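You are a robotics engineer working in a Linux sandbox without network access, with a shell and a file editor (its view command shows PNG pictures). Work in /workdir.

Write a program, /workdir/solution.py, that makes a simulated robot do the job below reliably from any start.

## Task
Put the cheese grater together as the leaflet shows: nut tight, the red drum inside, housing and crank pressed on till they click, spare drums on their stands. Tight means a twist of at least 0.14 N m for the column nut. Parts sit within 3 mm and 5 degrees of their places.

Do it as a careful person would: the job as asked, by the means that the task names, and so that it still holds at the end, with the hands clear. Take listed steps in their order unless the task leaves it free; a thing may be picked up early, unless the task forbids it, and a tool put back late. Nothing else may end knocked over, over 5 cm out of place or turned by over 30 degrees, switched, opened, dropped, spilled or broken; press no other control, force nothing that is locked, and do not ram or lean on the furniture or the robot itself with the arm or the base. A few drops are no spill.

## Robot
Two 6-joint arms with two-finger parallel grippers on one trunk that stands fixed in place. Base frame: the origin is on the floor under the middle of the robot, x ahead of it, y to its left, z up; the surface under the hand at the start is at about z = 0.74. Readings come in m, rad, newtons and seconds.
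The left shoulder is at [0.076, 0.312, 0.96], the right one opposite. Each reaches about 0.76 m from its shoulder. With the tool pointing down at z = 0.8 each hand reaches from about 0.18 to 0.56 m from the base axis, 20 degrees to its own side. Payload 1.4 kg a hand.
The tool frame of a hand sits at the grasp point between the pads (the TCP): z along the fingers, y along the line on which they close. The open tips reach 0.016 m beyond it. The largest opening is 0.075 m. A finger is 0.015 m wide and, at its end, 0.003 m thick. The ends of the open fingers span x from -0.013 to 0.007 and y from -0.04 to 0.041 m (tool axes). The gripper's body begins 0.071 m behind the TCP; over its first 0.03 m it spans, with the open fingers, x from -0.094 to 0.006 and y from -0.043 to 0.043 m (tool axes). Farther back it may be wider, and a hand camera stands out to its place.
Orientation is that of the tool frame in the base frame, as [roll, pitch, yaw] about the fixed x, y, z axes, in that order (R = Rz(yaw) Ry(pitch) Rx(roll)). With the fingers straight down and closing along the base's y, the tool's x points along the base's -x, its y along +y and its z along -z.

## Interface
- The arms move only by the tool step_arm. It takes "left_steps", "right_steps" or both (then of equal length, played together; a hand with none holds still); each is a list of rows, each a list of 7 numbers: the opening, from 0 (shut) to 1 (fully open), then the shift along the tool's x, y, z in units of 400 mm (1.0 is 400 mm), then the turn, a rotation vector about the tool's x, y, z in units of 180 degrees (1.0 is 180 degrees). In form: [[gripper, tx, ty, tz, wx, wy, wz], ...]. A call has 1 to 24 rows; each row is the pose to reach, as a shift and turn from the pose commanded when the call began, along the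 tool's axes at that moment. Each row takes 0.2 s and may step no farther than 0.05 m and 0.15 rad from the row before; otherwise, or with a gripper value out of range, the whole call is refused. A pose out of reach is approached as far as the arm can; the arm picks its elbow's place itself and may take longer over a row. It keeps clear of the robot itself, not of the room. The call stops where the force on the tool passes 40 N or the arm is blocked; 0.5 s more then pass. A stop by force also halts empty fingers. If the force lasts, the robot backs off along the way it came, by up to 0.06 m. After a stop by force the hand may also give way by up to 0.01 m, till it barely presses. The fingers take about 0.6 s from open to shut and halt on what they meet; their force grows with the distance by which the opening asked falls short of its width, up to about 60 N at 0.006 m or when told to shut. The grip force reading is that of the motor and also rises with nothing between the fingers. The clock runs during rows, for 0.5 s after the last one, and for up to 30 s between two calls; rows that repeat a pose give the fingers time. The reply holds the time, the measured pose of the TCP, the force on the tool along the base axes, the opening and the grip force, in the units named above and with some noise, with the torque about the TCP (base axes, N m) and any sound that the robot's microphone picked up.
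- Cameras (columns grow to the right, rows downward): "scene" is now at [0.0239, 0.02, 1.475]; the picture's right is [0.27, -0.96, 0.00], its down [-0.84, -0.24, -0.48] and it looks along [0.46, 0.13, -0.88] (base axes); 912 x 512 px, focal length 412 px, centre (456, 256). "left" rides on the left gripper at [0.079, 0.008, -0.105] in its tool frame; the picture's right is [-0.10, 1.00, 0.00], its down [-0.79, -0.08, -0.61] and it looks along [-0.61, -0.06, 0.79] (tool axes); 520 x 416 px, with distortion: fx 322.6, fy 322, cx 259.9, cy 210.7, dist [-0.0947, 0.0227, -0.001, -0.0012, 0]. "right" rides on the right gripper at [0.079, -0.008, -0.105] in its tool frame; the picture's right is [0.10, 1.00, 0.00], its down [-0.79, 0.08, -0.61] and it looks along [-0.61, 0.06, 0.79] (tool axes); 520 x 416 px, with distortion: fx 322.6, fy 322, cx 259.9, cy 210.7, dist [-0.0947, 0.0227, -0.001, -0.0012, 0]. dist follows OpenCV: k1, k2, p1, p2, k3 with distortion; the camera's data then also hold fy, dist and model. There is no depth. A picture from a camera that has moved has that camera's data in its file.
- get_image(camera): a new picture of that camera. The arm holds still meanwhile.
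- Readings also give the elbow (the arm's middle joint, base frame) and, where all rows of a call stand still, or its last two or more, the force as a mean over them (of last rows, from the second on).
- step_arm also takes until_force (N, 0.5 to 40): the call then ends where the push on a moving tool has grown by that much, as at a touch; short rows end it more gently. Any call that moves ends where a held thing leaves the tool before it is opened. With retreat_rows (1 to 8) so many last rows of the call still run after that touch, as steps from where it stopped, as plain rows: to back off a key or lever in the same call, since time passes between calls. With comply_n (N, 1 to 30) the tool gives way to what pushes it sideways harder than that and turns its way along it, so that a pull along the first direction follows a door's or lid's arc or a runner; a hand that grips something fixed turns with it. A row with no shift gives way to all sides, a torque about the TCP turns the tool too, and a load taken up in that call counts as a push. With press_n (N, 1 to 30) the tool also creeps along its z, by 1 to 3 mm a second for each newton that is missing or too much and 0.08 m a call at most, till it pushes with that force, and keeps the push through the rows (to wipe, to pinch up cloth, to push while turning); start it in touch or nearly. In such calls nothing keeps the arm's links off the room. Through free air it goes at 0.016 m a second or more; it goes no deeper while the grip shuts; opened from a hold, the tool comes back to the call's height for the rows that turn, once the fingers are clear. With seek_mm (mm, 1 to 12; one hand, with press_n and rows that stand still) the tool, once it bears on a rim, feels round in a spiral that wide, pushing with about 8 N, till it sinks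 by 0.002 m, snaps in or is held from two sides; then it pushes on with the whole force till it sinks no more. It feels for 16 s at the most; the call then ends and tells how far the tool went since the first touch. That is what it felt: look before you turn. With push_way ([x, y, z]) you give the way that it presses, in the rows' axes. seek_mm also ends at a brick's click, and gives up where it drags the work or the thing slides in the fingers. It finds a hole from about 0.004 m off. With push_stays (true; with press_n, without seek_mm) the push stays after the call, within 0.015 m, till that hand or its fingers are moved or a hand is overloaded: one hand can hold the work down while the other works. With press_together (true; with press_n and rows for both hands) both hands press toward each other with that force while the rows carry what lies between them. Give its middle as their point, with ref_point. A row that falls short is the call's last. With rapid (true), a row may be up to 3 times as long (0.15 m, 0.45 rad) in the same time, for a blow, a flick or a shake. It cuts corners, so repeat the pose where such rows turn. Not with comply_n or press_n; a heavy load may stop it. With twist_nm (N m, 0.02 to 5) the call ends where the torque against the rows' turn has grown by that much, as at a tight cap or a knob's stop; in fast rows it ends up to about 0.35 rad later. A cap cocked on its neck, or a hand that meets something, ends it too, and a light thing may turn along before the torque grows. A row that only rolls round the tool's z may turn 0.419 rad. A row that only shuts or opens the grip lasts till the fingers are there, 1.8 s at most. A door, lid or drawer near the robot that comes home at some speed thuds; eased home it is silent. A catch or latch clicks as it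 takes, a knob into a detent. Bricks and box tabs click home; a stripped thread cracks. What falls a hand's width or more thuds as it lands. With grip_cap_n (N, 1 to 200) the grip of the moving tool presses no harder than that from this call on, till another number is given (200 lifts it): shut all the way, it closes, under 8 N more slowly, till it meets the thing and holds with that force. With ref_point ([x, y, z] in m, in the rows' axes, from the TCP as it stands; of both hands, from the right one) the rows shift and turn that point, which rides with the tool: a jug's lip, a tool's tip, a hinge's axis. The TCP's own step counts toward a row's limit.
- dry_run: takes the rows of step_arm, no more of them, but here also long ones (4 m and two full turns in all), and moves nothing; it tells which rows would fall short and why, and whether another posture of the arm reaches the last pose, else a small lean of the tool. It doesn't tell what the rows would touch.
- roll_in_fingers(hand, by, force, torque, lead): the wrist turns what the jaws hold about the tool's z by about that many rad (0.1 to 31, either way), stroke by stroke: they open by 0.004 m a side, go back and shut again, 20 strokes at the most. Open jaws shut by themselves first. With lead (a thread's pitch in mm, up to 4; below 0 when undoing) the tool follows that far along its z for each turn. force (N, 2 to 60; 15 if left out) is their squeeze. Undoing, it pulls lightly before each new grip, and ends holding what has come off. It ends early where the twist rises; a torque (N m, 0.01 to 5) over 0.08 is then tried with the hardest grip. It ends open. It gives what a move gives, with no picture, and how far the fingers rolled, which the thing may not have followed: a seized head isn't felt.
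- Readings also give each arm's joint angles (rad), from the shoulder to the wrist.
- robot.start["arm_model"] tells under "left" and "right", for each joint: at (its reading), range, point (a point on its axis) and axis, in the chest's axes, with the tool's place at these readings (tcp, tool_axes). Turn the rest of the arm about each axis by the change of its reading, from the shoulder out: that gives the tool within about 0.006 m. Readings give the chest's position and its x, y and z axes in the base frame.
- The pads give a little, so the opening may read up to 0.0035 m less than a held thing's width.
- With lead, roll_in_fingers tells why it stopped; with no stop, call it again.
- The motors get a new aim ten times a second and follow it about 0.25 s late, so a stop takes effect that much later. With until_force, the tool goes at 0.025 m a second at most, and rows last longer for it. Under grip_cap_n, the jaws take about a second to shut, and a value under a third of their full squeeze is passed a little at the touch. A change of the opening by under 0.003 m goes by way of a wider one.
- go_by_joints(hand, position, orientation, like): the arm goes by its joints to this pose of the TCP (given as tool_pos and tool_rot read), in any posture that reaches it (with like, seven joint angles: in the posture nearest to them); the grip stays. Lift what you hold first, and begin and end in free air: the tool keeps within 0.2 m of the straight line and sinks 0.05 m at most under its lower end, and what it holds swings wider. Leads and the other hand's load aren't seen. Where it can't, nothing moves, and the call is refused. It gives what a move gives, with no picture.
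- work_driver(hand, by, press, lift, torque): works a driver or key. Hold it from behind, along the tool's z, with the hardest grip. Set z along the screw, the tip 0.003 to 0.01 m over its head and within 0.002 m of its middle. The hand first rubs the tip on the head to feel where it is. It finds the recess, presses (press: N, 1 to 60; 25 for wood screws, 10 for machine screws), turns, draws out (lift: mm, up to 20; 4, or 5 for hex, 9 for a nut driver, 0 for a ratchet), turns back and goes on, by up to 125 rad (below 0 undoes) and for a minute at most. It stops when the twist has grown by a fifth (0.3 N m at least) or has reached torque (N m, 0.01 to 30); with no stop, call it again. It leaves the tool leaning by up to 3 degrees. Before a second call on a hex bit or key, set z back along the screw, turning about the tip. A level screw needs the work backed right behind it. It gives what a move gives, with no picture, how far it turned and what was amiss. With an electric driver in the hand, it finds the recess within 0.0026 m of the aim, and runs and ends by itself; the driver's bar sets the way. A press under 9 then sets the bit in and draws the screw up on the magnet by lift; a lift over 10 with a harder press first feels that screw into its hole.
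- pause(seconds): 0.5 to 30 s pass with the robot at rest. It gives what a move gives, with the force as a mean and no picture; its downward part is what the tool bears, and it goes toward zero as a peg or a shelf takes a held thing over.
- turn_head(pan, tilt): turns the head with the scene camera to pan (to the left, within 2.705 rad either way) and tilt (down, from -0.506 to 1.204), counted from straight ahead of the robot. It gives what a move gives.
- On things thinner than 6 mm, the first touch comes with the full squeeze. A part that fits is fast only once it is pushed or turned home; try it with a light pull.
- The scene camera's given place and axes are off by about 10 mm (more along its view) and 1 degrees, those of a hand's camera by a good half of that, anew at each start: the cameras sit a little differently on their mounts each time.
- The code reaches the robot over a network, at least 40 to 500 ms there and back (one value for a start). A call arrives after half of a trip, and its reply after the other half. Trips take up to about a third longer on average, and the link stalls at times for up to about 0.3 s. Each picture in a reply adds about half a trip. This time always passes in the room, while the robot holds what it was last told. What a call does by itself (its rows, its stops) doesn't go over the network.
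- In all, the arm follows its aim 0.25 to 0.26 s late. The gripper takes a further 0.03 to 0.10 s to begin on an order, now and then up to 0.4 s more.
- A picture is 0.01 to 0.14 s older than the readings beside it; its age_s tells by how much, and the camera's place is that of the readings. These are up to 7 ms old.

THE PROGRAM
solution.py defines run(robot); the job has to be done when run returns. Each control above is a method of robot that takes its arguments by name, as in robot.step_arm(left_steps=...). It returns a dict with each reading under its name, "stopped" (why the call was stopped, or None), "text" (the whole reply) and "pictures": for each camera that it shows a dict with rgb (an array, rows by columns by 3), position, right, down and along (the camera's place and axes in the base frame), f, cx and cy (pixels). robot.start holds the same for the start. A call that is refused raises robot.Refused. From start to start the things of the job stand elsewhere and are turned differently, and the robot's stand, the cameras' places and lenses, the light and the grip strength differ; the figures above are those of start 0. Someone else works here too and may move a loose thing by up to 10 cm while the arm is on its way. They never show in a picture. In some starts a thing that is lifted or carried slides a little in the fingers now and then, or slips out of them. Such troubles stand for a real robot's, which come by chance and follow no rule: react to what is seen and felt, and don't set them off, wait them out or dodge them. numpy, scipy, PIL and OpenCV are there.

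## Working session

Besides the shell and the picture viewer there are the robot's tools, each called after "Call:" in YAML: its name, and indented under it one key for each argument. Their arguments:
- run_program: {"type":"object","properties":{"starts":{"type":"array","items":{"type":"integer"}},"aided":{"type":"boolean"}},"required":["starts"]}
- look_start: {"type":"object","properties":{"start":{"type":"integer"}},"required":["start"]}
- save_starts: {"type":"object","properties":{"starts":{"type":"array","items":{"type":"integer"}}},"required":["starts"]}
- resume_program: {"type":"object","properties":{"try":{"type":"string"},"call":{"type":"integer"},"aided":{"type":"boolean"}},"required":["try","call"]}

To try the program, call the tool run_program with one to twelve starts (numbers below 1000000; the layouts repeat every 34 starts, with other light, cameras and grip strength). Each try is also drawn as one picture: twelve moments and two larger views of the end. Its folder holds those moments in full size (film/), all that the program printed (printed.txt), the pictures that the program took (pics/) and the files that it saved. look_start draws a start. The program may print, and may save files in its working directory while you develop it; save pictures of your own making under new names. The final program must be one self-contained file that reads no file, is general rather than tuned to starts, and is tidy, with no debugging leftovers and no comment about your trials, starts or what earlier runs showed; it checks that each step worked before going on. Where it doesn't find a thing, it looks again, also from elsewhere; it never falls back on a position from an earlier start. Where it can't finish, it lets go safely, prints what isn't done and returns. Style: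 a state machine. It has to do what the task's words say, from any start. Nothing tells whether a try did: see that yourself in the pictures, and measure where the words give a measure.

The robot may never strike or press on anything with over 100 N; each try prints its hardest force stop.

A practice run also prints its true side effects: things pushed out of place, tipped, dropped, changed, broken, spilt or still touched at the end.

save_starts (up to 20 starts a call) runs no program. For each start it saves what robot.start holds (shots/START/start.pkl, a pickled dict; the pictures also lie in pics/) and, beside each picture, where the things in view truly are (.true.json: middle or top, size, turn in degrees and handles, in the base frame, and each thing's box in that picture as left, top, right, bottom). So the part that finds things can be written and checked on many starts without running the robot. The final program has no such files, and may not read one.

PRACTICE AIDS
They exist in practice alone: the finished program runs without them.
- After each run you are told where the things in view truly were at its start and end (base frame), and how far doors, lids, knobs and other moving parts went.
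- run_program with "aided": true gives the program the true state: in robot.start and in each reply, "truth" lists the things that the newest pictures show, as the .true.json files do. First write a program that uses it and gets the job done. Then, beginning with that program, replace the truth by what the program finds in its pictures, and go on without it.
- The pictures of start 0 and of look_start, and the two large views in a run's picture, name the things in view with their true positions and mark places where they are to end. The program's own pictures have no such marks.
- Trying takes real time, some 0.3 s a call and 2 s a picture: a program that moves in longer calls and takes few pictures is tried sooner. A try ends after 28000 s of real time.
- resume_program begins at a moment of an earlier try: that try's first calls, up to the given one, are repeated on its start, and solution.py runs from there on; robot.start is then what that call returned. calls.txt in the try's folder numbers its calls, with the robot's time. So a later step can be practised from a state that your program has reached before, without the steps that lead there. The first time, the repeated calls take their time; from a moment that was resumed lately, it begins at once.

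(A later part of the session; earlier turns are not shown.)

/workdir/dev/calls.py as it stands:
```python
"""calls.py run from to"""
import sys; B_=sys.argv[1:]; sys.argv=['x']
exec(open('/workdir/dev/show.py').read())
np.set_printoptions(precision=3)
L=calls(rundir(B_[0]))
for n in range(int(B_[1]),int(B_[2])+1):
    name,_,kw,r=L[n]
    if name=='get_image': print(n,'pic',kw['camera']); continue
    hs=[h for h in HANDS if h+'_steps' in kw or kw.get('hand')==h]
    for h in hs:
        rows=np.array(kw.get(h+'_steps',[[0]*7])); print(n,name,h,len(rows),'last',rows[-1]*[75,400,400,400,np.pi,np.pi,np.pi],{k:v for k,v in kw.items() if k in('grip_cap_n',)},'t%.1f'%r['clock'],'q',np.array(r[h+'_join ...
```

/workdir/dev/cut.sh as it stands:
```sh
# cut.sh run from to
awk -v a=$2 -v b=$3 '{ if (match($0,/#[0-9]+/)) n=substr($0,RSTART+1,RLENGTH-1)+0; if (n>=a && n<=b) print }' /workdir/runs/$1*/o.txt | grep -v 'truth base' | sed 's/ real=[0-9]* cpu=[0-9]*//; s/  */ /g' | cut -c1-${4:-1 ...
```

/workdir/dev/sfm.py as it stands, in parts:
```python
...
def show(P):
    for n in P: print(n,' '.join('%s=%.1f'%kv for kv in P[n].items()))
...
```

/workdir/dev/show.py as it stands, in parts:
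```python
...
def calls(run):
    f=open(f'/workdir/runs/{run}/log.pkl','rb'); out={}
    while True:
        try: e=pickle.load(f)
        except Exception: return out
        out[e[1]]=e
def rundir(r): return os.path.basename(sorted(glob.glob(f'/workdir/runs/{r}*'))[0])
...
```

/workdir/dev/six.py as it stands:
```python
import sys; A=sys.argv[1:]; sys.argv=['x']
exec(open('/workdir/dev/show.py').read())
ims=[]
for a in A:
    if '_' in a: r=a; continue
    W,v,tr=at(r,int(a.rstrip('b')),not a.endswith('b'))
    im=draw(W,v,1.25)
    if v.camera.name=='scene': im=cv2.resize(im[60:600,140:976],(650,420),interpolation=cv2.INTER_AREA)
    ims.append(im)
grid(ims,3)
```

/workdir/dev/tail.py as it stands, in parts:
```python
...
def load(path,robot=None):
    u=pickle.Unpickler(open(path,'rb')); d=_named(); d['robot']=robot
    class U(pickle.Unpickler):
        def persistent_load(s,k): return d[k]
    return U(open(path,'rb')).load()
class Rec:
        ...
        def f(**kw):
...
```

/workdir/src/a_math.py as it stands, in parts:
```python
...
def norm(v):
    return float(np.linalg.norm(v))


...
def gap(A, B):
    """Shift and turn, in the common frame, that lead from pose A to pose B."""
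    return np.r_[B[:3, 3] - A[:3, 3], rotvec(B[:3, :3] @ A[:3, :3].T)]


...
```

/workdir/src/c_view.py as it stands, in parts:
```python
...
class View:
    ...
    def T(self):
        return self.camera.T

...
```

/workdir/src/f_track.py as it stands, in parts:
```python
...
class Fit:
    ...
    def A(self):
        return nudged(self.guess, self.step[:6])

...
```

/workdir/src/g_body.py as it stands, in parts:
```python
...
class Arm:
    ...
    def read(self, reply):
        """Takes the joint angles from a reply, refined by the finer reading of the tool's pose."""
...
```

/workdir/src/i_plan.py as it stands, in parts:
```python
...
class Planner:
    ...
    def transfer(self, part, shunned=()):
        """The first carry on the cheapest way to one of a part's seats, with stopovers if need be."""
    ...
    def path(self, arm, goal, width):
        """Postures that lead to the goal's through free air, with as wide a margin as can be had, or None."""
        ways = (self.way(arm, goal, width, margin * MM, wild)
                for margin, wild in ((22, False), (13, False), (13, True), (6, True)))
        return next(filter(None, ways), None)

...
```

Call:
run_program:
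  starts: [57,59,60,62,63,98,66,67,84,123]
  aided: true

```text
start 57: the program ran to its end; ended at 716 s after 325 calls; force stops 0; side effects: none; picture: runs/034_start57/film.png
truly, at the start (base frame, m): grater column middle [0.408, -0.083, 0.795], turned -90.0 degrees; coarse drum middle [0.257, 0.332, 0.784], turned 13.0 degrees; fine drum middle [0.204, 0.462, 0.802], turned -101.0 degrees; medium drum middle [0.353, 0.378, 0.802], turned -118.0 degrees; feed chute middle [0.242, -0.331, 0.777], turned 57.0 degrees; food pusher middle [0.242, 0.241, 0.793], turned 98.0 degrees; catch cup middle [0.418, 0.534, 0.778], turned 45.0 degrees; column nut middle [0.24, 0.157, 0.761], turned 34.0 degrees; grater housing middle [0.397, -0.208, 0.801], turned -147.0 degrees; grater crank middle [0.25, -0.116, 0.763], turned 0.0 degrees; grater base middle [0.402, 0.112, 0.768], turned -90.0 degrees; grater board middle [0.347, 0.112, 0.759], turned -90.0 degrees; grater leaflet middle [0.71, 0.164, 0.873], turned -96.0 degrees
truly, at the end (base frame, m): grater column middle [0.408, 0.057, 0.809], turned -90.0 degrees; coarse drum middle [0.367, 0.052, 0.883], turned 180.0 degrees; fine drum middle [0.446, 0.209, 0.816], turned 170.0 degrees; medium drum middle [0.447, 0.139, 0.816], turned -164.0 degrees; feed chute middle [0.367, 0.057, 0.946], turned 89.0 degrees; food pusher middle [0.367, 0.057, 0.955], turned 89.0 degrees; catch cup middle [0.367, 0.135, 0.792], turned 15.0 degrees; column nut middle [0.449, 0.057, 0.781], turned -27.0 degrees; grater housing middle [0.367, 0.054, 0.881], turned -90.0 degrees; grater crank middle [0.363, -0.012, 0.857], turned -178.0 degrees; green napkin middle [0.299, 0.783, 0.76], its own corners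 [[0.321, 0.768, 0.74], [0.283, 0.663, 0.741], [0.346, 0.743, 0.751], [0.282, 0.927, 0.741]], 18% lying open

start 59: the program ran to its end; ended at 792 s after 324 calls; force stops 0; side effects: none; picture: runs/034_start59/film.png
truly, at the start (base frame, m): grater column middle [0.44, -0.313, 0.795], turned -172.0 degrees; coarse drum middle [0.357, 0.182, 0.784], turned 5.0 degrees; fine drum middle [0.314, 0.077, 0.802], turned -41.0 degrees; medium drum middle [0.57, 0.34, 0.802], turned -47.0 degrees; feed chute middle [0.371, -0.48, 0.777], turned 36.0 degrees; food pusher middle [0.362, 0.381, 0.793], turned 17.0 degrees; catch cup middle [0.5, 0.21, 0.778], turned 89.0 degrees; column nut middle [0.305, -0.326, 0.761], turned -160.0 degrees; grater housing middle [0.557, -0.32, 0.801], turned -136.0 degrees; grater crank middle [0.349, -0.266, 0.763], turned 0.0 degrees; grater board middle [0.447, -0.038, 0.759], turned -90.0 degrees; grater base middle [0.502, -0.038, 0.768], turned -90.0 degrees
truly, at the end (base frame, m): grater column middle [0.505, -0.093, 0.809], turned -91.0 degrees; coarse drum middle [0.464, -0.098, 0.883], turned 179.0 degrees; fine drum middle [0.545, 0.056, 0.816], turned 18.0 degrees; medium drum middle [0.545, -0.014, 0.816], turned 4.0 degrees; feed chute middle [0.464, -0.093, 0.946], turned 89.0 degrees; food pusher middle [0.464, -0.092, 0.955], turned -91.0 degrees; catch cup middle [0.465, -0.015, 0.792], turned 101.0 degrees; column nut middle [0.546, -0.094, 0.781], turned 176.0 degrees; grater housing middle [0.464, -0.096, 0.881], turned -91.0 degrees; grater crank middle [0.458, -0.162, 0.857], turned -178.0 degrees

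start 60: the program ran to its end; ended at 791 s after 343 calls; force stops 0; side effects: none; picture: runs/034_start60/film.png
truly, at the start (base frame, m): grater column middle [0.508, -0.233, 0.795], turned -90.0 degrees; coarse drum middle [0.357, 0.182, 0.784], turned 74.0 degrees; fine drum middle [0.447, 0.324, 0.802], turned -163.0 degrees; medium drum middle [0.447, 0.223, 0.802], turned 19.0 degrees; feed chute middle [0.434, -0.398, 0.779], turned -166.0 degrees; food pusher middle [0.316, 0.288, 0.793], turned -59.0 degrees; catch cup middle [0.535, 0.355, 0.778], turned 69.0 degrees; column nut middle [0.35, -0.115, 0.761], turned 20.0 degrees; grater housing middle [0.532, -0.346, 0.801], turned -90.0 degrees; grater crank middle [0.349, -0.266, 0.763], turned 0.0 degrees; green napkin middle [0.4, 0.633, 0.76], its own corners [[0.421, 0.618, 0.74], [0.383, 0.512, 0.741], [0.446, 0.593, 0.751], [0.382, 0.777, 0.741]], 18% lying open
truly, at the end (base frame, m): grater column middle [0.505, -0.094, 0.809], turned -90.0 degrees; coarse drum middle [0.464, -0.098, 0.883], turned 179.0 degrees; fine drum middle [0.544, 0.057, 0.816], turned 156.0 degrees; medium drum middle [0.545, -0.014, 0.816], turned 17.0 degrees; feed chute middle [0.464, -0.093, 0.946], turned -90.0 degrees; food pusher middle [0.464, -0.093, 0.955], turned -91.0 degrees; catch cup middle [0.466, -0.015, 0.792], turned 66.0 degrees; column nut middle [0.547, -0.094, 0.781], turned 24.0 degrees; grater housing middle [0.464, -0.096, 0.881], turned -90.0 degrees; grater crank middle [0.468, -0.162, 0.857], turned -3.0 degrees; green napkin middle [0.4, 0.633, 0.76], its own corners [[0.421, 0.618, 0.74], [0.383, 0.512, 0.741], [0.446, 0.593, 0.751], [0.382, 0.777,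 0.741]], 18% lying open

start 62: the program ran to its end; ended at 826 s after 336 calls; force stops 0; side effects: none; picture: runs/034_start62/film.png
truly, at the start (base frame, m): grater column middle [0.426, -0.326, 0.795], turned 166.0 degrees; coarse drum middle [0.357, 0.332, 0.784], turned 74.0 degrees; fine drum middle [0.29, 0.462, 0.802], turned 127.0 degrees; medium drum middle [0.559, 0.503, 0.802], turned -143.0 degrees; feed chute middle [0.4, -0.205, 0.779], turned 137.0 degrees; food pusher middle [0.449, 0.579, 0.781], turned -87.0 degrees; catch cup middle [0.345, 0.572, 0.766], turned -19.0 degrees; column nut middle [0.259, -0.074, 0.749], turned -8.0 degrees; grater housing middle [0.566, -0.237, 0.801], turned 46.0 degrees; grater crank middle [0.35, -0.116, 0.763], turned 0.0 degrees; green napkin middle [0.399, 0.783, 0.76], its own corners [[0.421, 0.768, 0.74], [0.383, 0.663, 0.741], [0.446, 0.743, 0.751], [0.382, 0.927, 0.741]], 18% lying open
truly, at the end (base frame, m): grater column middle [0.507, 0.058, 0.809], turned -90.0 degrees; coarse drum middle [0.466, 0.054, 0.883], turned 180.0 degrees; fine drum middle [0.545, 0.209, 0.816], turned -78.0 degrees; medium drum middle [0.546, 0.139, 0.816], turned 125.0 degrees; feed chute middle [0.466, 0.058, 0.946], turned 89.0 degrees; food pusher middle [0.466, 0.058, 0.955], turned -91.0 degrees; catch cup middle [0.467, 0.136, 0.793], turned -64.0 degrees; column nut middle [0.548, 0.058, 0.781], turned -78.0 degrees; grater housing middle [0.466, 0.055, 0.881], turned -90.0 degrees; grater crank middle [0.469, -0.01, 0.856], turned -5.0 degrees

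start 63: the program ran to its end; ended at 1055 s after 471 calls; force stops 0; side effects: none; picture: runs/034_start63/film.png
truly, at the start (base frame, m): grater column middle [0.558, -0.183, 0.795], turned -90.0 degrees; coarse drum middle [0.407, 0.232, 0.784], turned 61.0 degrees; fine drum middle [0.412, 0.051, 0.802], turned 115.0 degrees; medium drum middle [0.524, 0.478, 0.79], turned -65.0 degrees; feed chute middle [0.503, -0.319, 0.779], turned -104.0 degrees; food pusher middle [0.393, 0.428, 0.793], turned 120.0 degrees; catch cup middle [0.598, 0.279, 0.778], turned -96.0 degrees; column nut middle [0.487, -0.397, 0.761], turned -167.0 degrees; grater housing middle [0.582, -0.296, 0.801], turned -90.0 degrees; grater crank middle [0.399, -0.216, 0.763], turned 0.0 degrees; green napkin middle [0.45, 0.683, 0.76], its own corners [[0.471, 0.668, 0.74], [0.433, 0.562, 0.741], [0.496, 0.643, 0.751], [0.432, 0.826, 0.741]], 18% lying open
truly, at the end (base frame, m): grater column middle [0.557, -0.043, 0.809], turned -90.0 degrees; coarse drum middle [0.516, -0.048, 0.883], turned 179.0 degrees; fine drum middle [0.596, 0.108, 0.816], turned 99.0 degrees; medium drum middle [0.596, 0.037, 0.816], turned 7.0 degrees; feed chute middle [0.517, -0.043, 0.946], turned -90.0 degrees; food pusher middle [0.517, -0.043, 0.955], turned 90.0 degrees; catch cup middle [0.517, 0.035, 0.792], turned -141.0 degrees; column nut middle [0.598, -0.043, 0.781], turned -6.0 degrees; grater housing middle [0.516, -0.046, 0.881], turned -90.0 degrees; grater crank middle [0.511, -0.112, 0.857], turned -178.0 degrees

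start 98: the program ran to its end; ended at 791 s after 325 calls; force stops 0; side effects: none; picture: runs/034_start98/film.png
truly, at the start (base frame, m): grater column middle [0.473, -0.133, 0.795], turned -122.0 degrees; coarse drum middle [0.307, 0.332, 0.784], turned 3.0 degrees; fine drum middle [0.457, 0.314, 0.802], turned 22.0 degrees; medium drum middle [0.275, 0.452, 0.802], turned -83.0 degrees; feed chute middle [0.287, -0.338, 0.775], turned -175.0 degrees; food pusher middle [0.425, 0.621, 0.761], turned -166.0 degrees; catch cup middle [0.46, 0.475, 0.778], turned 97.0 degrees; column nut middle [0.239, -0.229, 0.761], turned 153.0 degrees; grater housing middle [0.426, -0.244, 0.801], turned 5.0 degrees; grater crank middle [0.299, -0.116, 0.763], turned 0.0 degrees; grater board middle [0.397, 0.112, 0.759], turned -90.0 degrees; grater base middle [0.452, 0.112, 0.768], turned -90.0 degrees; green napkin middle [0.35, 0.783, 0.76], its own corners [[0.371, 0.768, 0.74], [0.333, 0.662, 0.741], [0.396, 0.743, 0.751], [0.332, 0.927, 0.741]], 18% lying open
truly, at the end (base frame, m): grater column middle [0.458, 0.058, 0.809], turned -90.0 degrees; coarse drum middle [0.417, 0.053, 0.883], turned 179.0 degrees; fine drum middle [0.497, 0.208, 0.816], turned -2.0 degrees; medium drum middle [0.495, 0.139, 0.816], turned -136.0 degrees; feed chute middle [0.417, 0.058, 0.946], turned -91.0 degrees; food pusher middle [0.417, 0.058, 0.955], turned 90.0 degrees; catch cup middle [0.418, 0.136, 0.792], turned 9.0 degrees; column nut middle [0.499, 0.057, 0.781], turned -55.0 degrees; grater housing middle [0.417, 0.054, 0.881], turned -90.0 degrees; grater crank middle [0.42, -0.011, 0.857], turned -4.0 degrees; green napkin middle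 [0.353, 0.782, 0.759], its own corners [[0.372, 0.769, 0.74], [0.353, 0.661, 0.741], [0.403, 0.748, 0.741], [0.332, 0.926, 0.741]], 18% lying open

start 66: the program ran to its end; ended at 1020 s after 520 calls; force stops 0; side effects: none; picture: runs/034_start66/film.png
truly, at the start (base frame, m): grater column middle [0.4, 0.018, 0.795], turned -16.0 degrees; coarse drum middle [0.407, 0.232, 0.784], turned 79.0 degrees; fine drum middle [0.481, 0.248, 0.802], turned -93.0 degrees; medium drum middle [0.62, 0.308, 0.802], turned 125.0 degrees; feed chute middle [0.432, -0.297, 0.779], turned 151.0 degrees; food pusher middle [0.416, 0.349, 0.793], turned -123.0 degrees; catch cup middle [0.451, 0.435, 0.778], turned -36.0 degrees; column nut middle [0.528, -0.162, 0.761], turned -56.0 degrees; grater housing middle [0.533, -0.38, 0.801], turned -12.0 degrees; grater crank middle [0.399, -0.216, 0.763], turned 0.0 degrees; grater board middle [0.497, 0.012, 0.759], turned -90.0 degrees; grater base middle [0.552, 0.012, 0.768], turned -90.0 degrees
truly, at the end (base frame, m): grater column middle [0.555, -0.035, 0.809], turned -89.0 degrees; coarse drum middle [0.514, -0.041, 0.883], turned -180.0 degrees; fine drum middle [0.592, 0.117, 0.816], turned -117.0 degrees; medium drum middle [0.593, 0.046, 0.816], turned -158.0 degrees; feed chute middle [0.514, -0.037, 0.946], turned 91.0 degrees; food pusher middle [0.514, -0.036, 0.955], turned -89.0 degrees; catch cup middle [0.513, 0.042, 0.792], turned -52.0 degrees; column nut middle [0.596, -0.035, 0.781], turned 107.0 degrees; grater housing middle [0.514, -0.039, 0.881], turned -89.0 degrees; grater crank middle [0.522, -0.105, 0.857], turned 0.0 degrees

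start 67: the program ran to its end; ended at 982 s after 410 calls; force stops 0; side effects: none; picture: runs/034_start67/film.png
truly, at the start (base frame, m): grater column middle [0.441, -0.069, 0.795], turned 73.0 degrees; coarse drum middle [0.307, 0.332, 0.784], turned 4.0 degrees; fine drum middle [0.276, 0.218, 0.802], turned 170.0 degrees; medium drum middle [0.507, 0.431, 0.802], turned 77.0 degrees; feed chute middle [0.293, -0.34, 0.774], turned -167.0 degrees; catch cup middle [0.416, 0.397, 0.778], turned 130.0 degrees; column nut middle [0.457, -0.261, 0.761], turned -4.0 degrees; grater housing middle [0.448, -0.183, 0.801], turned 11.0 degrees; grater crank middle [0.299, -0.116, 0.763], turned 0.0 degrees; grater board middle [0.397, 0.112, 0.759], turned -90.0 degrees; grater base middle [0.452, 0.112, 0.768], turned -90.0 degrees
truly, at the end (base frame, m): grater column middle [0.458, 0.057, 0.809], turned -90.0 degrees; coarse drum middle [0.418, 0.053, 0.883], turned 179.0 degrees; fine drum middle [0.496, 0.21, 0.816], turned 143.0 degrees; medium drum middle [0.496, 0.139, 0.816], turned 67.0 degrees; feed chute middle [0.418, 0.057, 0.946], turned -90.0 degrees; food pusher middle [0.417, 0.057, 0.955], turned 90.0 degrees; catch cup middle [0.417, 0.136, 0.792], turned 93.0 degrees; column nut middle [0.499, 0.058, 0.781], turned 148.0 degrees; grater housing middle [0.417, 0.054, 0.881], turned -90.0 degrees; grater crank middle [0.421, -0.011, 0.857], turned -5.0 degrees; green napkin middle [0.35, 0.783, 0.76], its own corners [[0.371, 0.768, 0.74], [0.333, 0.662, 0.741], [0.396, 0.743, 0.751], [0.332, 0.927, 0.741]], 18% lying open

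start 84: the program ran to its end; ended at 802 s after 371 calls; force stops 1, the hardest at 40 N; side effects: none; picture: runs/034_start84/film.png
truly, at the start (base frame, m): grater column middle [0.372, -0.185, 0.795], turned -124.0 degrees; coarse drum middle [0.257, 0.282, 0.784], turned 81.0 degrees; fine drum middle [0.447, 0.462, 0.802], turned 173.0 degrees; medium drum middle [0.262, 0.154, 0.802], turned 19.0 degrees; feed chute middle [0.258, -0.358, 0.779], turned 130.0 degrees; food pusher middle [0.24, 0.527, 0.781], turned 126.0 degrees; catch cup middle [0.454, 0.315, 0.778], turned -162.0 degrees; column nut middle [0.208, -0.263, 0.761], turned -51.0 degrees; grater housing middle [0.253, -0.073, 0.801], turned 28.0 degrees; grater crank middle [0.249, -0.166, 0.763], turned 0.0 degrees; grater board middle [0.347, 0.062, 0.759], turned -90.0 degrees; grater base middle [0.402, 0.062, 0.768], turned -90.0 degrees; grater leaflet middle [0.673, 0.016, 0.873], turned -100.0 degrees
truly, at the end (base frame, m): grater column middle [0.407, 0.008, 0.809], turned -90.0 degrees; coarse drum middle [0.367, 0.003, 0.883], turned -180.0 degrees; fine drum middle [0.446, 0.157, 0.816], turned 125.0 degrees; medium drum middle [0.446, 0.088, 0.816], turned -13.0 degrees; feed chute middle [0.366, 0.008, 0.946], turned -90.0 degrees; food pusher middle [0.366, 0.008, 0.955], turned 90.0 degrees; catch cup middle [0.367, 0.086, 0.792], turned 170.0 degrees; column nut middle [0.448, 0.007, 0.781], turned 67.0 degrees; grater housing middle [0.366, 0.005, 0.881], turned -89.0 degrees; grater crank middle [0.37, -0.061, 0.856], turned -3.0 degrees; green napkin middle [0.3, 0.733, 0.76], its own corners [[0.321, 0.718, 0.74], [0.283, 0.612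, 0.741], [0.346, 0.693, 0.751], [0.282, 0.877, 0.741]], 18% lying open

start 123: the program ran to its end; ended at 748 s after 324 calls; force stops 0; side effects: none; picture: runs/034_start123/film.png
truly, at the start (base frame, m): grater column middle [0.458, -0.283, 0.795], turned -90.0 degrees; coarse drum middle [0.307, 0.132, 0.784], turned 11.0 degrees; fine drum middle [0.507, 0.19, 0.802], turned -16.0 degrees; medium drum middle [0.274, 0.252, 0.802], turned -107.0 degrees; feed chute middle [0.287, -0.538, 0.775], turned 119.0 degrees; food pusher middle [0.293, -0.063, 0.793], turned -169.0 degrees; catch cup middle [0.459, 0.324, 0.778], turned -147.0 degrees; column nut middle [0.38, 0.118, 0.761], turned 133.0 degrees; grater housing middle [0.471, -0.504, 0.801], turned 105.0 degrees; grater crank middle [0.299, -0.316, 0.763], turned 0.0 degrees; green napkin middle [0.349, 0.583, 0.76], its own corners [[0.371, 0.568, 0.74], [0.333, 0.462, 0.741], [0.396, 0.543, 0.751], [0.332, 0.727, 0.741]], 18% lying open; grater board middle [0.397, -0.088, 0.759], turned -90.0 degrees; grater base middle [0.452, -0.088, 0.768], turned -90.0 degrees; red striped towel middle [0.605, 0.532, 0.759], its own corners [[0.58, 0.619, 0.753], [0.514, 0.499, 0.741], [0.592, 0.423, 0.742], [0.778, 0.571, 0.742]], 31% lying open
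truly, at the end (base frame, m): grater column middle [0.456, -0.143, 0.809], turned -91.0 degrees; coarse drum middle [0.415, -0.147, 0.883], turned 179.0 degrees; fine drum middle [0.494, 0.007, 0.816], turned -34.0 degrees; medium drum middle [0.494, -0.061, 0.816], turned -102.0 degrees; feed chute middle [0.415, -0.142, 0.946], turned -91.0 degrees; food pusher middle [0.415, -0.142, 0.955], turned 89.0 degrees; catch cup middle [0.415, -0.064, 0.792], turned 132.0 degrees; column nut middle [0.497, -0.143, 0.781], turned -58.0 degrees; grater housing middle [0.415, -0.145, 0.881], turned -91.0 degrees; grater crank middle [0.409, -0.211, 0.857], turned -179.0 degrees; green napkin middle [0.349, 0.583, 0.76], its own corners [[0.371, 0.568, 0.74], [0.333, 0.462, 0.741], [0.396, 0.543, 0.751], [0.332, 0.727, 0.741]], 18% lying open
```

```bash
cd /workdir; python3 dev/sum.py
```

```text
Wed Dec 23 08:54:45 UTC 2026
#### 034_start123
 #0 | COL#24 r0 (0.5,0.4) d2 | NUT#42 r11 (0.2,0.6) d1 | GRE#134 l20 (0.6,0.1) d1 | BLU#154 l30 (1.1,0.2) d1 | HOU#171 r11 <snap> (0.5,1.7) d1 | RED#195 l30 (2.2,0.3) d5 | CRA#223 r2 <snap> (1.0,1.1) d1 | CHU#256 r18 (1.2,0.9) d1 | PUS#278 r30 (1.4,0.9) d6 | CUP#301 l40 (1.1,0.5) d1 | #320 [#323 The grater is assembled.] t= 746
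#### 034_start57
 #0 | COL#23 r10 (0.6,0.7) d2 | NUT#41 l1 (0.5,0.4) d1 | GRE#123 l0 (0.9,0.0) d1 | BLU#140 l0 (1.1,0.3) d1 | HOU#157 r19 <snap> (0.8,2.0) d2 | RED#180 l20 (1.4,0.4) d6 | CRA#209 r9* r1 <snap> (0.9,0.5) d1 | CHU#262 r34 (1.9,0.3) d1 | PUS#281 l19 (1.8,1.7) d5 | CUP#303 l40 (0.5,0.2) d1 | #321 [#324 The grater is assembled.] t= 714
#### 034_start59
 #0 | COL#24 r0 (0.9,0.8) d2 | NUT#43 r13 (2.1,3.0) d1 | GRE#129 l30 (0.1,0.1) d1 | BLU#147 l60 (2.7,0.4) (2.4,0.3) d2 | HOU#171 r20 <snap> (0.8,2.4) d2 | RED#195 l39 (2.9,0.6) (2.4,1.1) d5 | CRA#224 r2 <snap> (2.2,1.3) d1 | CHU#256 r12 (1.0,1.9) d1 | PUS#275 l70 (1.5,2.0) d6 | CUP#300 l40 (1.8,0.4) d1 | #320 [#323 The grater is assembled.] t= 789
#### 034_start60
 #0 | COL#24 r0 (0.8,0.8) d3 | NUT#45 r18 (0.7,0.7) d2 | GRE#132 l30 (1.5,0.2) d1 | BLU#152 l30 (0.8,0.2) d1 | HOU#171 r20 <snap> (0.9,0.8) d2 | RED#193 l33 (1.9,0.4) d6 | CRA#222 r1 [#229 the fingers closed to 0 mm on the crank.] search r1 <snap> (0.5,1.3) d1 | CHU#273 r21 (1.2,0.3) d1 | PUS#292 r70 (1.6,1.3) d8 | CUP#319 l40 (0.9,0.4) d1 | #339 [#342 The grater is assembled.] t= 789
#### 034_start62
 #0 | COL#25 r29 (0.8,0.7) d2 | NUT#45 l21 (0.4,0.9) d1 | GRE#135 l0 (0.9,0.3) d1 | BLU#153 l20 (0.9,0.4) d1 | HOU#170 r20* l30 <snap> (1.0,0.5) d2 | RED#207 l20 (1.5,0.4) d5 | CRA#236 r2 <snap> (1.3,2.1) d1 | CHU#268 l40 (1.5,0.4) d1 | PUS#290 l30 (1.4,1.0) d7 | CUP#315 l40 (1.4,1.9) d1 | #332 [#335 The grater is assembled.] t= 824
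#### 034_start63
 #0 | COL#35 r20 (0.7,0.4) d2 | NUT#57 r29 (0.5,2.6) d1 | GRE#275 l30 (0.6,0.2) d1 | BLU#296 l60 (1.0,0.5) d2 | HOU#316 r30 <snap> (0.6,1.6) d2 | RED#340 l20 (0.7,0.3) d5 | CRA#370 r1 <snap> (1.3,1.1) d1 | CHU#404 r41 (1.1,0.8) d1 | PUS#424 l70 (1.4,1.6) d6 | CUP#450 l40 (1.1,0.4) d1 | #467 [#470 The grater is assembled.] t= 1053
#### 034_start66
 #0 | COL#24 r20 (0.9,1.1) d2 | NUT#45 r32 (1.4,2.7) d1 | GRE#296 l30 (1.1,0.2) d1 | BLU#315 l50 (1.0,0.2) d1 | HOU#333 r10* r30 <snap> (1.4,0.8) d2 | RED#372 l30 (2.0,0.7) d6 | CRA#400 r1 <snap> (2.1,1.1) d1 | CHU#434 r41 (1.0,0.3) d1 | PUS#454 l70 (3.4,1.0) (1.6,0.6) d6 | CUP#479 l40 (2.5,4.1) (2.2,4.2) (2.2,4.3) [#495 the cup is not home.] l54 (0.9,0.2) d2 | #516 [#519 The grater is assembled.] t= 1018
#### 034_start67
 #0 | COL#24 r10* l0 (2.4,0.8) d2 | NUT#58 r24 [#74 the fingers do not find the nut on its stud.] search l5 (0.2,0.8) d2 | GRE#222 l1 (1.1,0.2) d1 | BLU#239 l1 (1.2,0.3) d1 | HOU#257 r30 <snap> (1.2,1.9) d2 | RED#281 l20 (1.6,0.5) d5 | CRA#311 r1 <snap> (2.9,0.8) (1.5,0.5) d1 | CHU#345 r24 (1.5,0.2) d1 | PUS#364 l16 (3.6,2.9) (0.8,1.5) d5 | CUP#389 l40 (1.1,0.5) d1 | #406 [#409 The grater is assembled.] t= 980
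#### 034_start84
 #0 | COL#25 r1 (0.3,0.5) d2 | NUT#44 r18 <stop#52> [#46 stopped in row 1 (right hand): the force on the tool passed its limit at 40 N (the reading] search r24 (0.2,0.1) d2 | GRE#150 l0 (1.1,0.2) d1 | BLU#169 l0 (1.1,0.4) d1 | HOU#186 l20 <snap> (1.0,1.1) d2 | RED#210 l21 (2.5,1.1) d6 | CRA#239 r9* r1 <snap> (1.8,0.4) d1 | CHU#290 r2* r20 (2.5,1.2) d2 | PUS#324 l30 (1.8,1.1) d7 | CUP#350 l40 (1.1,0.3) d1 | #367 [#370 The grater is assembled.] t= 800
#### 034_start98
 #0 | COL#24 r20 (1.0,0.8) d3 | NUT#46 l24 (0.2,0.6) d1 | GRE#134 l0 (1.0,0.4) d1 | BLU#152 l0 (1.4,0.5) d1 | HOU#169 r30 <snap> (0.7,2.3) d1 | RED#191 l20 (2.7,0.9) (2.5,2.0) d6 | CRA#222 r1 <snap> (2.1,1.3) d1 | CHU#253 r22 (1.1,0.9) d1 | PUS#271 l33 (1.7,1.3) d8 | CUP#303 l40 (1.2,0.4) d1 | #321 [#324 The grater is assembled.] t= 789
```

```bash
cd /workdir; bash dev/cut.sh 034_start84 44 66 260; python3 dev/calls.py 034_start84 47 54; echo; bash dev/cut.sh 034_start60 227 245; echo; bash dev/cut.sh 034_start67 58 95
```

```text
 #44 pic scene
== #44 t=102 real=193 mem=189,cpu=39 inspect nut
 #46 pic right
 nut True q0.86 n80 s0 d[-0. 0. 0.1 0.1 -0.5 0.4] err [-0.9 -1.4 -1. ] tilt 2.3/0
 find nut True 1.36 err [-0.9 -1.4 -1. ] tilt 2.3/0
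== #46 t=107 real=196 mem=189,cpu=40 plan nut
 plan right tilt 18 at [ 1.3 -1.9 20.8] w 0.028 seat True cost 0.8
== #46 t=107 real=198 mem=189,cpu=41 pick nut
 #48 pic right
 nut True q0.96 n69 s4 d[ 0.8 -0.5 -1.8 -0.4 1.4 0.6] err [-0.9 -0.3 0.1] tilt 2.7/0
 #52 NOTE stopped in row 1 (right hand): the force on the tool passed its limit at 40 N (the readings are from after the stop); the commanded pose is now the measured one []
PRINT Trouble: stopped in row 1 (right hand): the force on the tool passed its limit at 40 N (the readings are from after the stop); the commanded pose is now the measured one.
== #52 t=116 real=207 mem=189,cpu=41 recover nut
== #55 t=120 real=209 mem=189,cpu=41 search nut
 #58 pic scene
 nut False q0.20 n19 s2 d[ 0.3 0.4 -1.2 -0.1 -0. -0.1] err [13.2 -0.7 0.2] tilt 2.7/0
 chute False q0.36 n78 s20 d[ 0.6 2.8 -1.4 -3.2 4. 1.7] err [ 15.9 -4.6 -10.6] tilt 4.0/0
 find nut False 1.36 
 find nut False 1.36 
 find chute True 1.34 err [ 4.4 -7.6 -9.3] tilt 2.4/0
 #60 pic right
 nut True q0.87 n64 s1 d[-0.5 0.7 -3.8 2.2 -0.4 -1.9] err [ 0. -0.7 -0.2] tilt 2.5/0
 find nut True 1.32 err [ 0. -0.7 -0.2] tilt 2.5/0
== #60 t=134 real=232 mem=189,cpu=48 inspect nut
 #62 pic right
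 nut True q0.85 n90 s0 d[-0. 0. 0. 1.1 0.9 -1.3] err [ 0.3 -0.2 -0.7] tilt 1.3/0
 find nut True 1.27 err [ 0.3 -0.2 -0.7] tilt 1.3/0
== #62 t=138 real=236 mem=189,cpu=49 plan nut
 plan right tilt 24 at [ 3. -0.8 20.6] w 0.028 seat True cost 0.9
== #62 t=138 real=237 mem=189,cpu=50 pick nut
 #64 pic right
 nut True q0.99 n71 s1 d[-0.8 0.9 -0.6 -0.2 0.1 -0.7] err [ 0.8 -1. 0.1] tilt 1.5/0
47 step_arm right 10 last [ 50.    -18.084 -33.627  29.273  -0.614   0.427   0.1  ] {} t111.3 q [-0.229  0.164  2.463  0.77   1.351  0.66 ] w 0.0501  
48 pic right
49 step_arm right 4 last [50.    -4.198 -2.282 51.445 -0.012  0.005 -0.003] {} t113.2 q [-0.209  0.278  2.539  0.564  1.342  0.677] w 0.0498  
50 step_arm right 1 last [50.     1.751 -1.928  1.542  0.003  0.007 -0.006] {} t114.1 q [-0.209  0.278  2.539  0.564  1.342  0.677] w 0.0498  
51 step_arm right 1 last [50.     1.72  -1.522  1.454  0.003  0.007  0.001] {} t114.9 q [-0.208  0.281  2.541  0.565  1.344  0.679] w 0.0498  
52 step_arm right 1 last [0. 0. 0. 0. 0. 0. 0.] {'grip_cap_n': 200} t116.0 q [-0.211  0.276  2.538  0.616  1.354  0.684] w 0.0 stopped in row 1 (right hand): the force on the tool passed its limit at 40 N (the readings are from after the stop); the commanded pose is now the measured one 
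53 go_by_joints right 1 last [0. 0. 0. 0. 0. 0. 0.] {} t116.9 q [-0.211  0.278  2.543  0.611  1.353  0.684] w 0.0151  
54 step_arm right 1 last [5. 0. 0. 0. 0. 0. 0.] {'grip_cap_n': 200} t118.0 q [-0.209  0.278  2.543  0.613  1.353  0.686] w 0.0059  

 #227 pic right
 shaft vote 0.091 -2.8
 #229 pic right
 crank True q0.71 n259 s0 d[ 0. 0. -0. 0. -0. -0.] err [1.3 0.5 0.1] tilt 88.9/90
 find crank True 1.23 err [1.3 0.5 0.1] tilt 88.9/90
== #229 t=575 real=739 mem=191,cpu=85 plan crank
 plan right tilt 1 at [24. 11. 18.2] w 0.0055 seat True cost 1.8
== #229 t=575 real=739 mem=191,cpu=85 pick crank
 #231 pic right
 crank True q0.82 n187 s1 d[ 0.3 0. 0.9 -1.1 -0. 0.2] err [ 1.8 0.8 -0.2] tilt 89.1/90
PRINT Trouble: the fingers closed to 0 mm on the crank.
== #233 t=581 real=743 mem=191,cpu=85 recover crank
== #235 t=584 real=744 mem=191,cpu=85 search crank
 #238 pic scene
 crank False q0.11 n49 s5 d[ 0.1 0.1 -0.4 -0.1 0. 0. ] err [-66.3 34.7 -0.2] tilt 89.1/90
 crank True q0.82 n50 s0 d[-0.5 -0.3 0.3 0. 0.6 0.7] err [ 0.7 0.6 -0.2] tilt 89.3/90
 find crank True 1.25 err [ 0.7 0.6 -0.2] tilt 89.3/90
 #240 pic right
 crank True q0.79 n159 s2 d[ 0.3 0.6 0.7 1.1 0.8 -0.1] err [ 1.6 0.6 -0.8] tilt 90.3/90
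 crank True q0.78 n158 s0 d[ 0. -0. 0.1 -0. 0. 0. ] err [ 2.1 0.3 -0.4] tilt 90.3/90
 find crank True 1.36 err [ 2.1 0.3 -0.4] tilt 90.3/90
== #240 t=595 real=756 mem=191,cpu=90 inspect crank
 #242 pic right
 shaft vote 0.076 -3.1
 #244 pic right
 shaft vote 0.099 -6.6

 #58 pic scene
 nut True q0.92 n20 s4 d[ 0.1 -0.1 0.3 0.2 0.2 0.3] err [-5.6 1. -0.7] tilt 0.6/0
== #58 t=133 real=275 mem=188,cpu=60 inspect nut
 #61 pic right
 nut True q0.89 n100 s0 d[-0. 0. -0. -0. 1.1 -1. ] err [-7.5 -2.6 -0.4] tilt 1.1/0
 find nut True 1.31 err [-7.5 -2.6 -0.4] tilt 1.1/0
== #61 t=142 real=281 mem=188,cpu=60 plan nut
 plan right tilt 24 at [-0. -5.3 19.6] w 0.028 seat True cost 1.0
== #61 t=142 real=281 mem=188,cpu=61 pick nut
 #63 pic right
 nut True q0.94 n91 s4 d[ 0.9 2.4 2.1 -1.1 0.5 0.3] err [-8.1 -0.1 0.4] tilt 0.2/0
== #65 t=152 real=288 mem=188,cpu=62 carry nut
 #67 pic right
 nut True q0.85 n76 s5 d[-0.2 0.7 1.7 0.8 0.6 -1.1] err [-7.5 1.3 0.9] tilt 1.0/1
 #69 pic right
 base False q0.18 n312 s18 d[-3.2 -3.5 -7.4 0.3 -3.4 1.9] err [-36.2 -43.6 1. ] tilt 0.0/0
 column False q0.23 n512 s43 d[-2. 2.8 3.6 2.7 -1.5 0.8] err [-35.4 -43.3 -1.8] tilt 0.6/1
 column False q0.23 n501 s26 d[-3.6 2.9 0.4 -0. -3.5 1.1] err [-35.4 -43.3 -1.8] tilt 0.6/1
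 nut True q0.89 n77 s3 d[-0.1 -0.1 1.1 0.5 0.2 -0.3] err [-7.5 3. 0.9] tilt 0.6/1
== #69 t=157 real=295 mem=188,cpu=63 fit nut
 #71 pic right
 base False q0.18 n326 s11 d[-5.2 -4. -8.3 0.1 -1.7 0.7] err [-36.2 -43.6 1. ] tilt 0.0/0
 column False q0.28 n506 s7 d[-1.9 -1.2 -6.3 -0.7 -0.1 0.3] err [-35.4 -43.3 -1.8] tilt 0.6/1
 column False q0.28 n506 s7 d[-1.8 -1.2 -6.1 -0.8 -0. 0.3] err [-35.4 -43.3 -1.8] tilt 0.6/1
 nut True q0.86 n77 s1 d[ 0. -0.1 -0.3 0.4 0.2 -0.1] err [-7.6 1.9 0.2] tilt 0.4/1
 > to 2 #72 h 3.9 [0.7 0.6 3.9] [ 0.3 -0.2 0. ] F [0.7, -0.1, 1.6] w 0.027
== #74 t=164 real=302 mem=188,cpu=64 tighten nut
 #77 pic left
 base False q0.16 n468 s11 d[-7.8 2.2 0.6 -0.1 -2. 2.3] err [-36.2 -43.6 1. ] tilt 0.0/0
 column False q0.32 n188 s24 d[-7.3 -0.2 -5.6 0. -0.8 1.2] err [-35.4 -43.3 -1.8] tilt 0.6/1
 column False q0.32 n186 s23 d[-7.3 -0.4 -5.4 0.1 -0.8 1.2] err [-35.5 -43.3 -1.8] tilt 0.6/1
 nut True q0.88 n75 s9 d[-0.8 -6.8 3.4 0.1 -0.2 0.4] err [-9. -1.1 2. ] tilt 0.1/0
 height 4.1 False
 truth nut [0.471, 0.014, 0.775] -14.0 0
 twist 0.03 [0.01, -0.08, 0.0] 0.0268 [ 0.9 2.5 -3.8]
 twist 0.03 [0.02, 0.0, 0.07] 0.027 [ 4. 1.1 -0.4]
 twist -0.00 [0.01, 0.01, 0.02] 0.027 [ 0. -0. 0.]
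 #86 pic left
 base False q0.21 n342 s9 d[-3. -1.1 -1.2 0.2 -0.4 0.1] err [-37.5 -44.6 1. ] tilt 0.0/0
 column False q0.23 n160 s13 d[-3.5 1.8 0.2 -0.4 0.5 0.5] err [-36.2 -44.1 -0.9] tilt 0.6/0
 column False q0.20 n186 s20 d[-5. 1.5 -0.7 1.1 -0. -1.9] err [-36.3 -44. -0.9] tilt 0.6/0
 nut True q0.84 n79 s15 d[-3.1 -5. 5.3 0.4 -0.2 0.2] err [-8.3 1.7 1.9] tilt 0.2/0
 height 4.2 False
 truth nut [0.471, 0.009, 0.775] 29.0 0
 twist 0.04 [-0.03, -0.01, 0.02] 0.027 [-0.1 -0.3 -1.1]
 twist -0.00 [-0.05, -0.06, 0.05] 0.0266 [ 0.3 0.2 -0.5]
 twist 0.01 [0.01, 0.0, 0.03] 0.027 [ 2.4 -2.2 -0.5]
 #93 pic left
 base False q0.20 n337 s3 d[-1.4 -0.6 -0.2 -0. -0.1 0.3] err [-36.7 -46.5 1. ] tilt 0.0/0
 column False q0.21 n154 s10 d[-2.1 1.5 -0.8 0.8 1. -0.3] err [-35.7 -46. -0.8] tilt 0.6/0
 column False q0.23 n156 s5 d[-2. 1. 0.2 0.3 0.7 -0. ] err [-35.7 -46. -0.8] tilt 0.6/0
 nut True q0.82 n78 s29 d[-4.3 -3.6 7.5 0.5 -0. -0.2] err [-8.5 1.3 1.5] tilt 0.3/0
 height 4.6 False
 truth nut [0.474, 0.007, 0.775] 66.0 0
 twist -0.01 [0.04, 0.01, 0.04] 0.0268 [ 1.3 -1.6 2.8]
 twist -0.01 [0.03, -0.02, 0.06] 0.0268 [ 2.5 -0.8 -0.3]
 twist 0.03 [-0.01, -0.02, 0.06] 0.027 [ 2.3 -2.5 0.6]
```

```bash
cd /workdir; cat > dev/rd.py <<'E'
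"""rd.py run hand from to : readings"""
import sys; A=sys.argv[1:]; sys.argv=['x']
exec(open('/workdir/dev/show.py').read())
L=calls(rundir(A[0])); h=A[1]
for n in range(int(A[2]),int(A[3])+1):
    r=L[n][3]
    if h+'_tool_pos' in r: print(n,L[n][0],r[h+'_tool_pos'],r[h+'_tool_rot'],r[h+'_ft_force'],r[h+'_wrist_torque'],r[h+'_grip_width'],r[h+'_gripper_force'])
E
python3 dev/rd.py 034_start84 right 47 55;  python3 dev/rd.py 034_start84 right 63 68; python3 dev/six.py 034_start84 46 48 58b 60 62 64; cat runs/034_start84/printed.txt | tail -5; ls runs/034_start84 | grep -v pkl
```

```text
47 step_arm [0.2144, -0.2714, 0.8227] [3.129, -0.337, 2.227] [0.3, 1.2, 0.4] [-0.05, 0.04, -0.03] 0.0501 0.1
49 step_arm [0.2105, -0.2658, 0.7857] [3.115, -0.328, 2.232] [1.3, -0.5, 20.9] [-1.68, -0.42, 0.22] 0.0498 0.0
50 step_arm [0.2102, -0.2658, 0.7856] [3.117, -0.328, 2.231] [1.1, -0.6, 23.1] [-1.91, -0.53, 0.1] 0.0498 0.0
51 step_arm [0.2081, -0.2656, 0.7854] [3.124, -0.333, 2.229] [1.7, -1.0, 25.8] [-2.14, -0.57, 0.17] 0.0498 0.1
52 step_arm [0.1995, -0.2655, 0.7902] [-3.119, -0.359, 2.211] [-0.3, -0.5, 0.1] [0.01, 0.03, 0.0] 0.0 40.5
53 go_by_joints [0.1981, -0.2652, 0.7894] [-3.119, -0.361, 2.21] [-1.2, 1.4, 2.2] [0.02, 0.0, -0.02] 0.0151 0.0
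54 step_arm [0.198, -0.265, 0.7896] [-3.119, -0.361, 2.21] [0.2, -0.2, 0.6] [-0.03, -0.02, 0.02] 0.0059 0.0
55 step_arm [0.2046, -0.2706, 0.8338] [-3.117, -0.361, 2.206] [0.3, -0.4, -0.9] [-0.03, -0.03, -0.01] 0.0059 0.0
63 step_arm [0.2031, -0.2626, 0.8187] [3.098, -0.457, 3.064] [-0.4, 0.3, 1.2] [0.01, 0.01, 0.01] 0.0496 0.1
65 step_arm [0.1909, -0.2634, 0.7715] [3.108, -0.459, 3.065] [0.5, -1.6, 1.4] [-0.02, 0.01, 0.04] 0.0496 0.0
66 step_arm [0.1949, -0.2627, 0.7738] [3.108, -0.452, 3.065] [1.4, -0.1, -3.6] [0.04, 0.0, 0.0] 0.0496 0.0
67 step_arm [0.1964, -0.2624, 0.7748] [3.107, -0.443, 3.066] [0.7, -0.2, -0.5] [0.0, -0.01, -0.01] 0.0266 58.5
68 step_arm [0.1962, -0.2628, 0.8154] [3.107, -0.442, 3.065] [-1.4, -0.2, -1.3] [-0.01, -0.03, -0.04] 0.0266 57.9
calls.txt
film
film.png
o.txt
pics
printed.txt
solution.py
```

View /workdir/v/a.png

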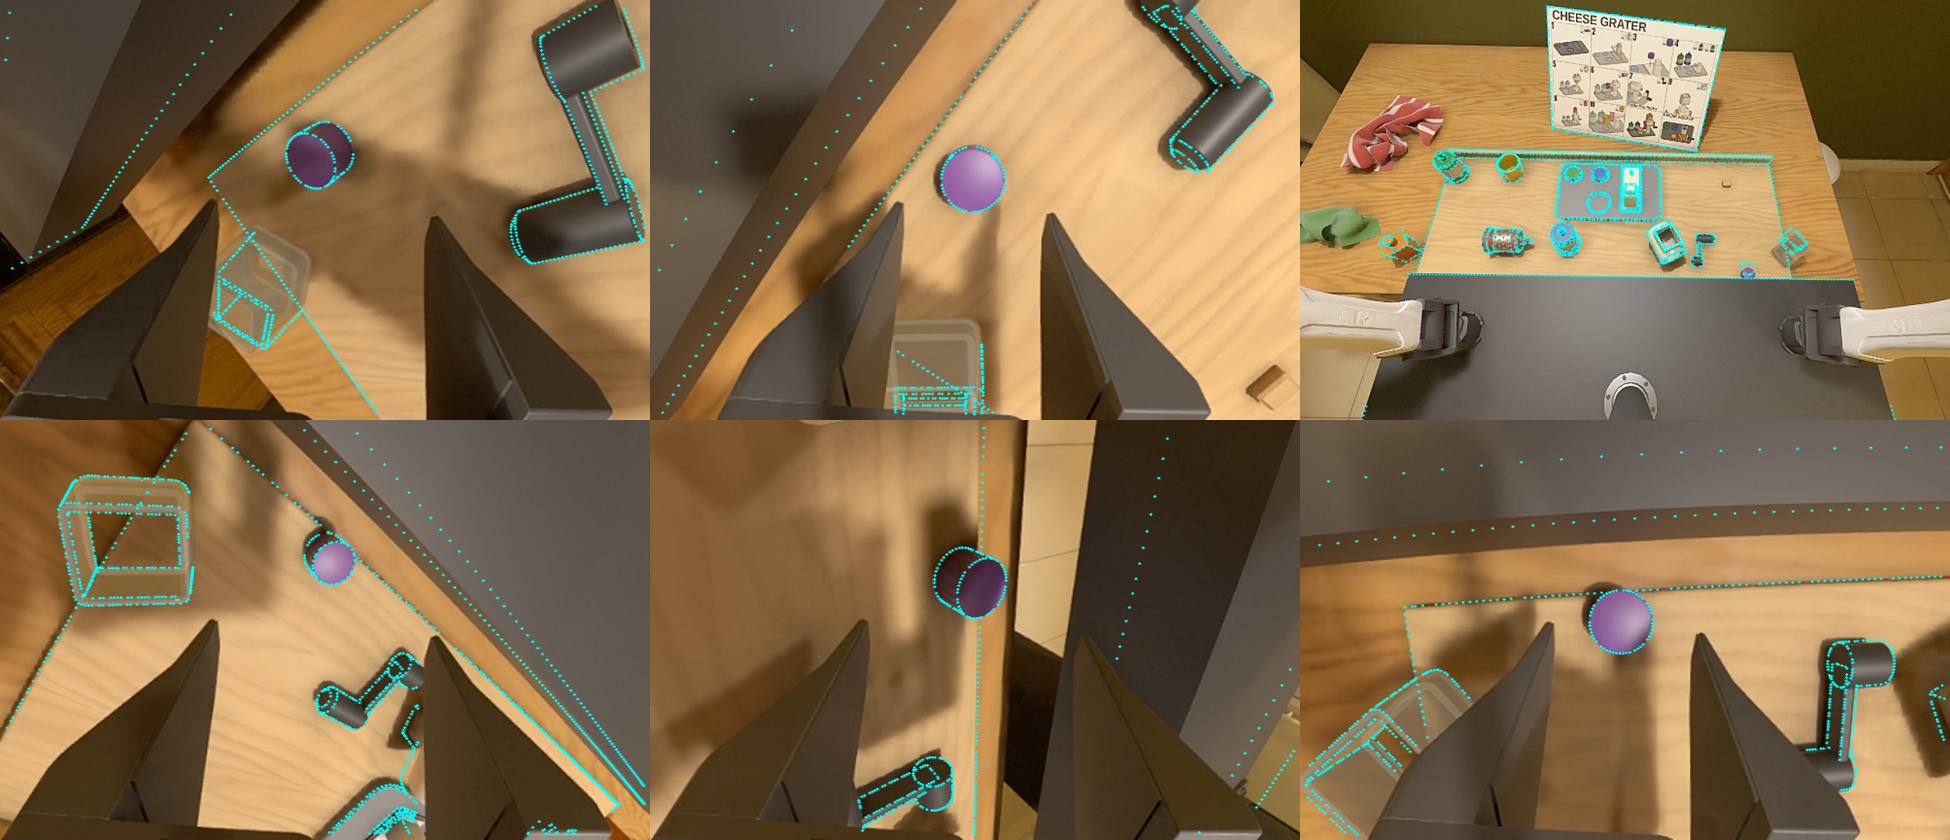

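```bash
cd /workdir; grep -A1 "base False" runs/03[34]*/o.txt | grep -v '^--' | grep -v start67 | sed 's/  */ /g; s/runs.//; s/.o.txt//' | cut -c1-130 | head -30; cat > dev/t43.py <<'E'
import sys; A=sys.argv[1:]; sys.argv=['x']
exec(open('/workdir/dev/show.py').read())
import re as _re
F=[]
for r in sorted(glob.glob('/workdir/runs/03[34]*')):
    run=os.path.basename(r); L=calls(run); txt=open(r+'/o.txt').read()
    for m in _re.finditer(r'== #(\d+) .* carry (.*)',txt):
        n=int(m[1]); h='left' if 'left_steps' in L[n][2] else 'right'
        job=load(f'{r}/s{n:03d}.pkl')[0]; a=job.transfer.arm; d=gap(job.part.T@job.transfer.grasp,a.tool.T)
        if L[n-1][0]=='step_arm': F.append((round(norm(L[n-1][3][h+'_ft_force']),1),round(norm(d[:3])*1e3,1),run,n,m[2]))
F.sort(); print(len(F),F[len(F)//2]); print(*F[-8:],sep='\n'); F.sort(key=lambda f:f[1]); print(*F[-5:],sep='\n')
E
python3 dev/t43.py
```

```text
034_start66: base False q0.37 n202 s3 d[ 0.5 1.5 0.4 -0.1 0.1 -0.1] err [-3.1 -3.9 1. ] tilt 0.0/0
034_start66- column False q0.41 n141 s6 d[-0.1 0.6 -0.1 -0. -0.3 0.1] err [ -6.7 -16.6 -0.1] tilt 0.4/0
204 (2.2, 1.1, '033_start54', 298, 'cup')
(5.8, 0.6, '033_start79', 216, 'housing')
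(6.0, 0.9, '033_start79', 257, 'red drum')
(6.1, 2.6, '033_start54', 139, 'green drum')
(6.1, 2.8, '033_start99', 298, 'pusher')
(6.2, 3.0, '034_start60', 301, 'pusher')
(6.7, 1.5, '034_start62', 159, 'blue drum')
(7.3, 0.7, '033_start89', 158, 'blue drum')
(8.0, 1.5, '033_start42', 299, 'pusher')
(1.4, 3.0, '034_start123', 30, 'column')
(2.5, 3.0, '033_start129', 327, 'green drum')
(6.2, 3.0, '034_start60', 301, 'pusher')
(3.3, 3.2, '033_start54', 157, 'blue drum')
(3.7, 3.3, '034_start98', 310, 'cup')
```

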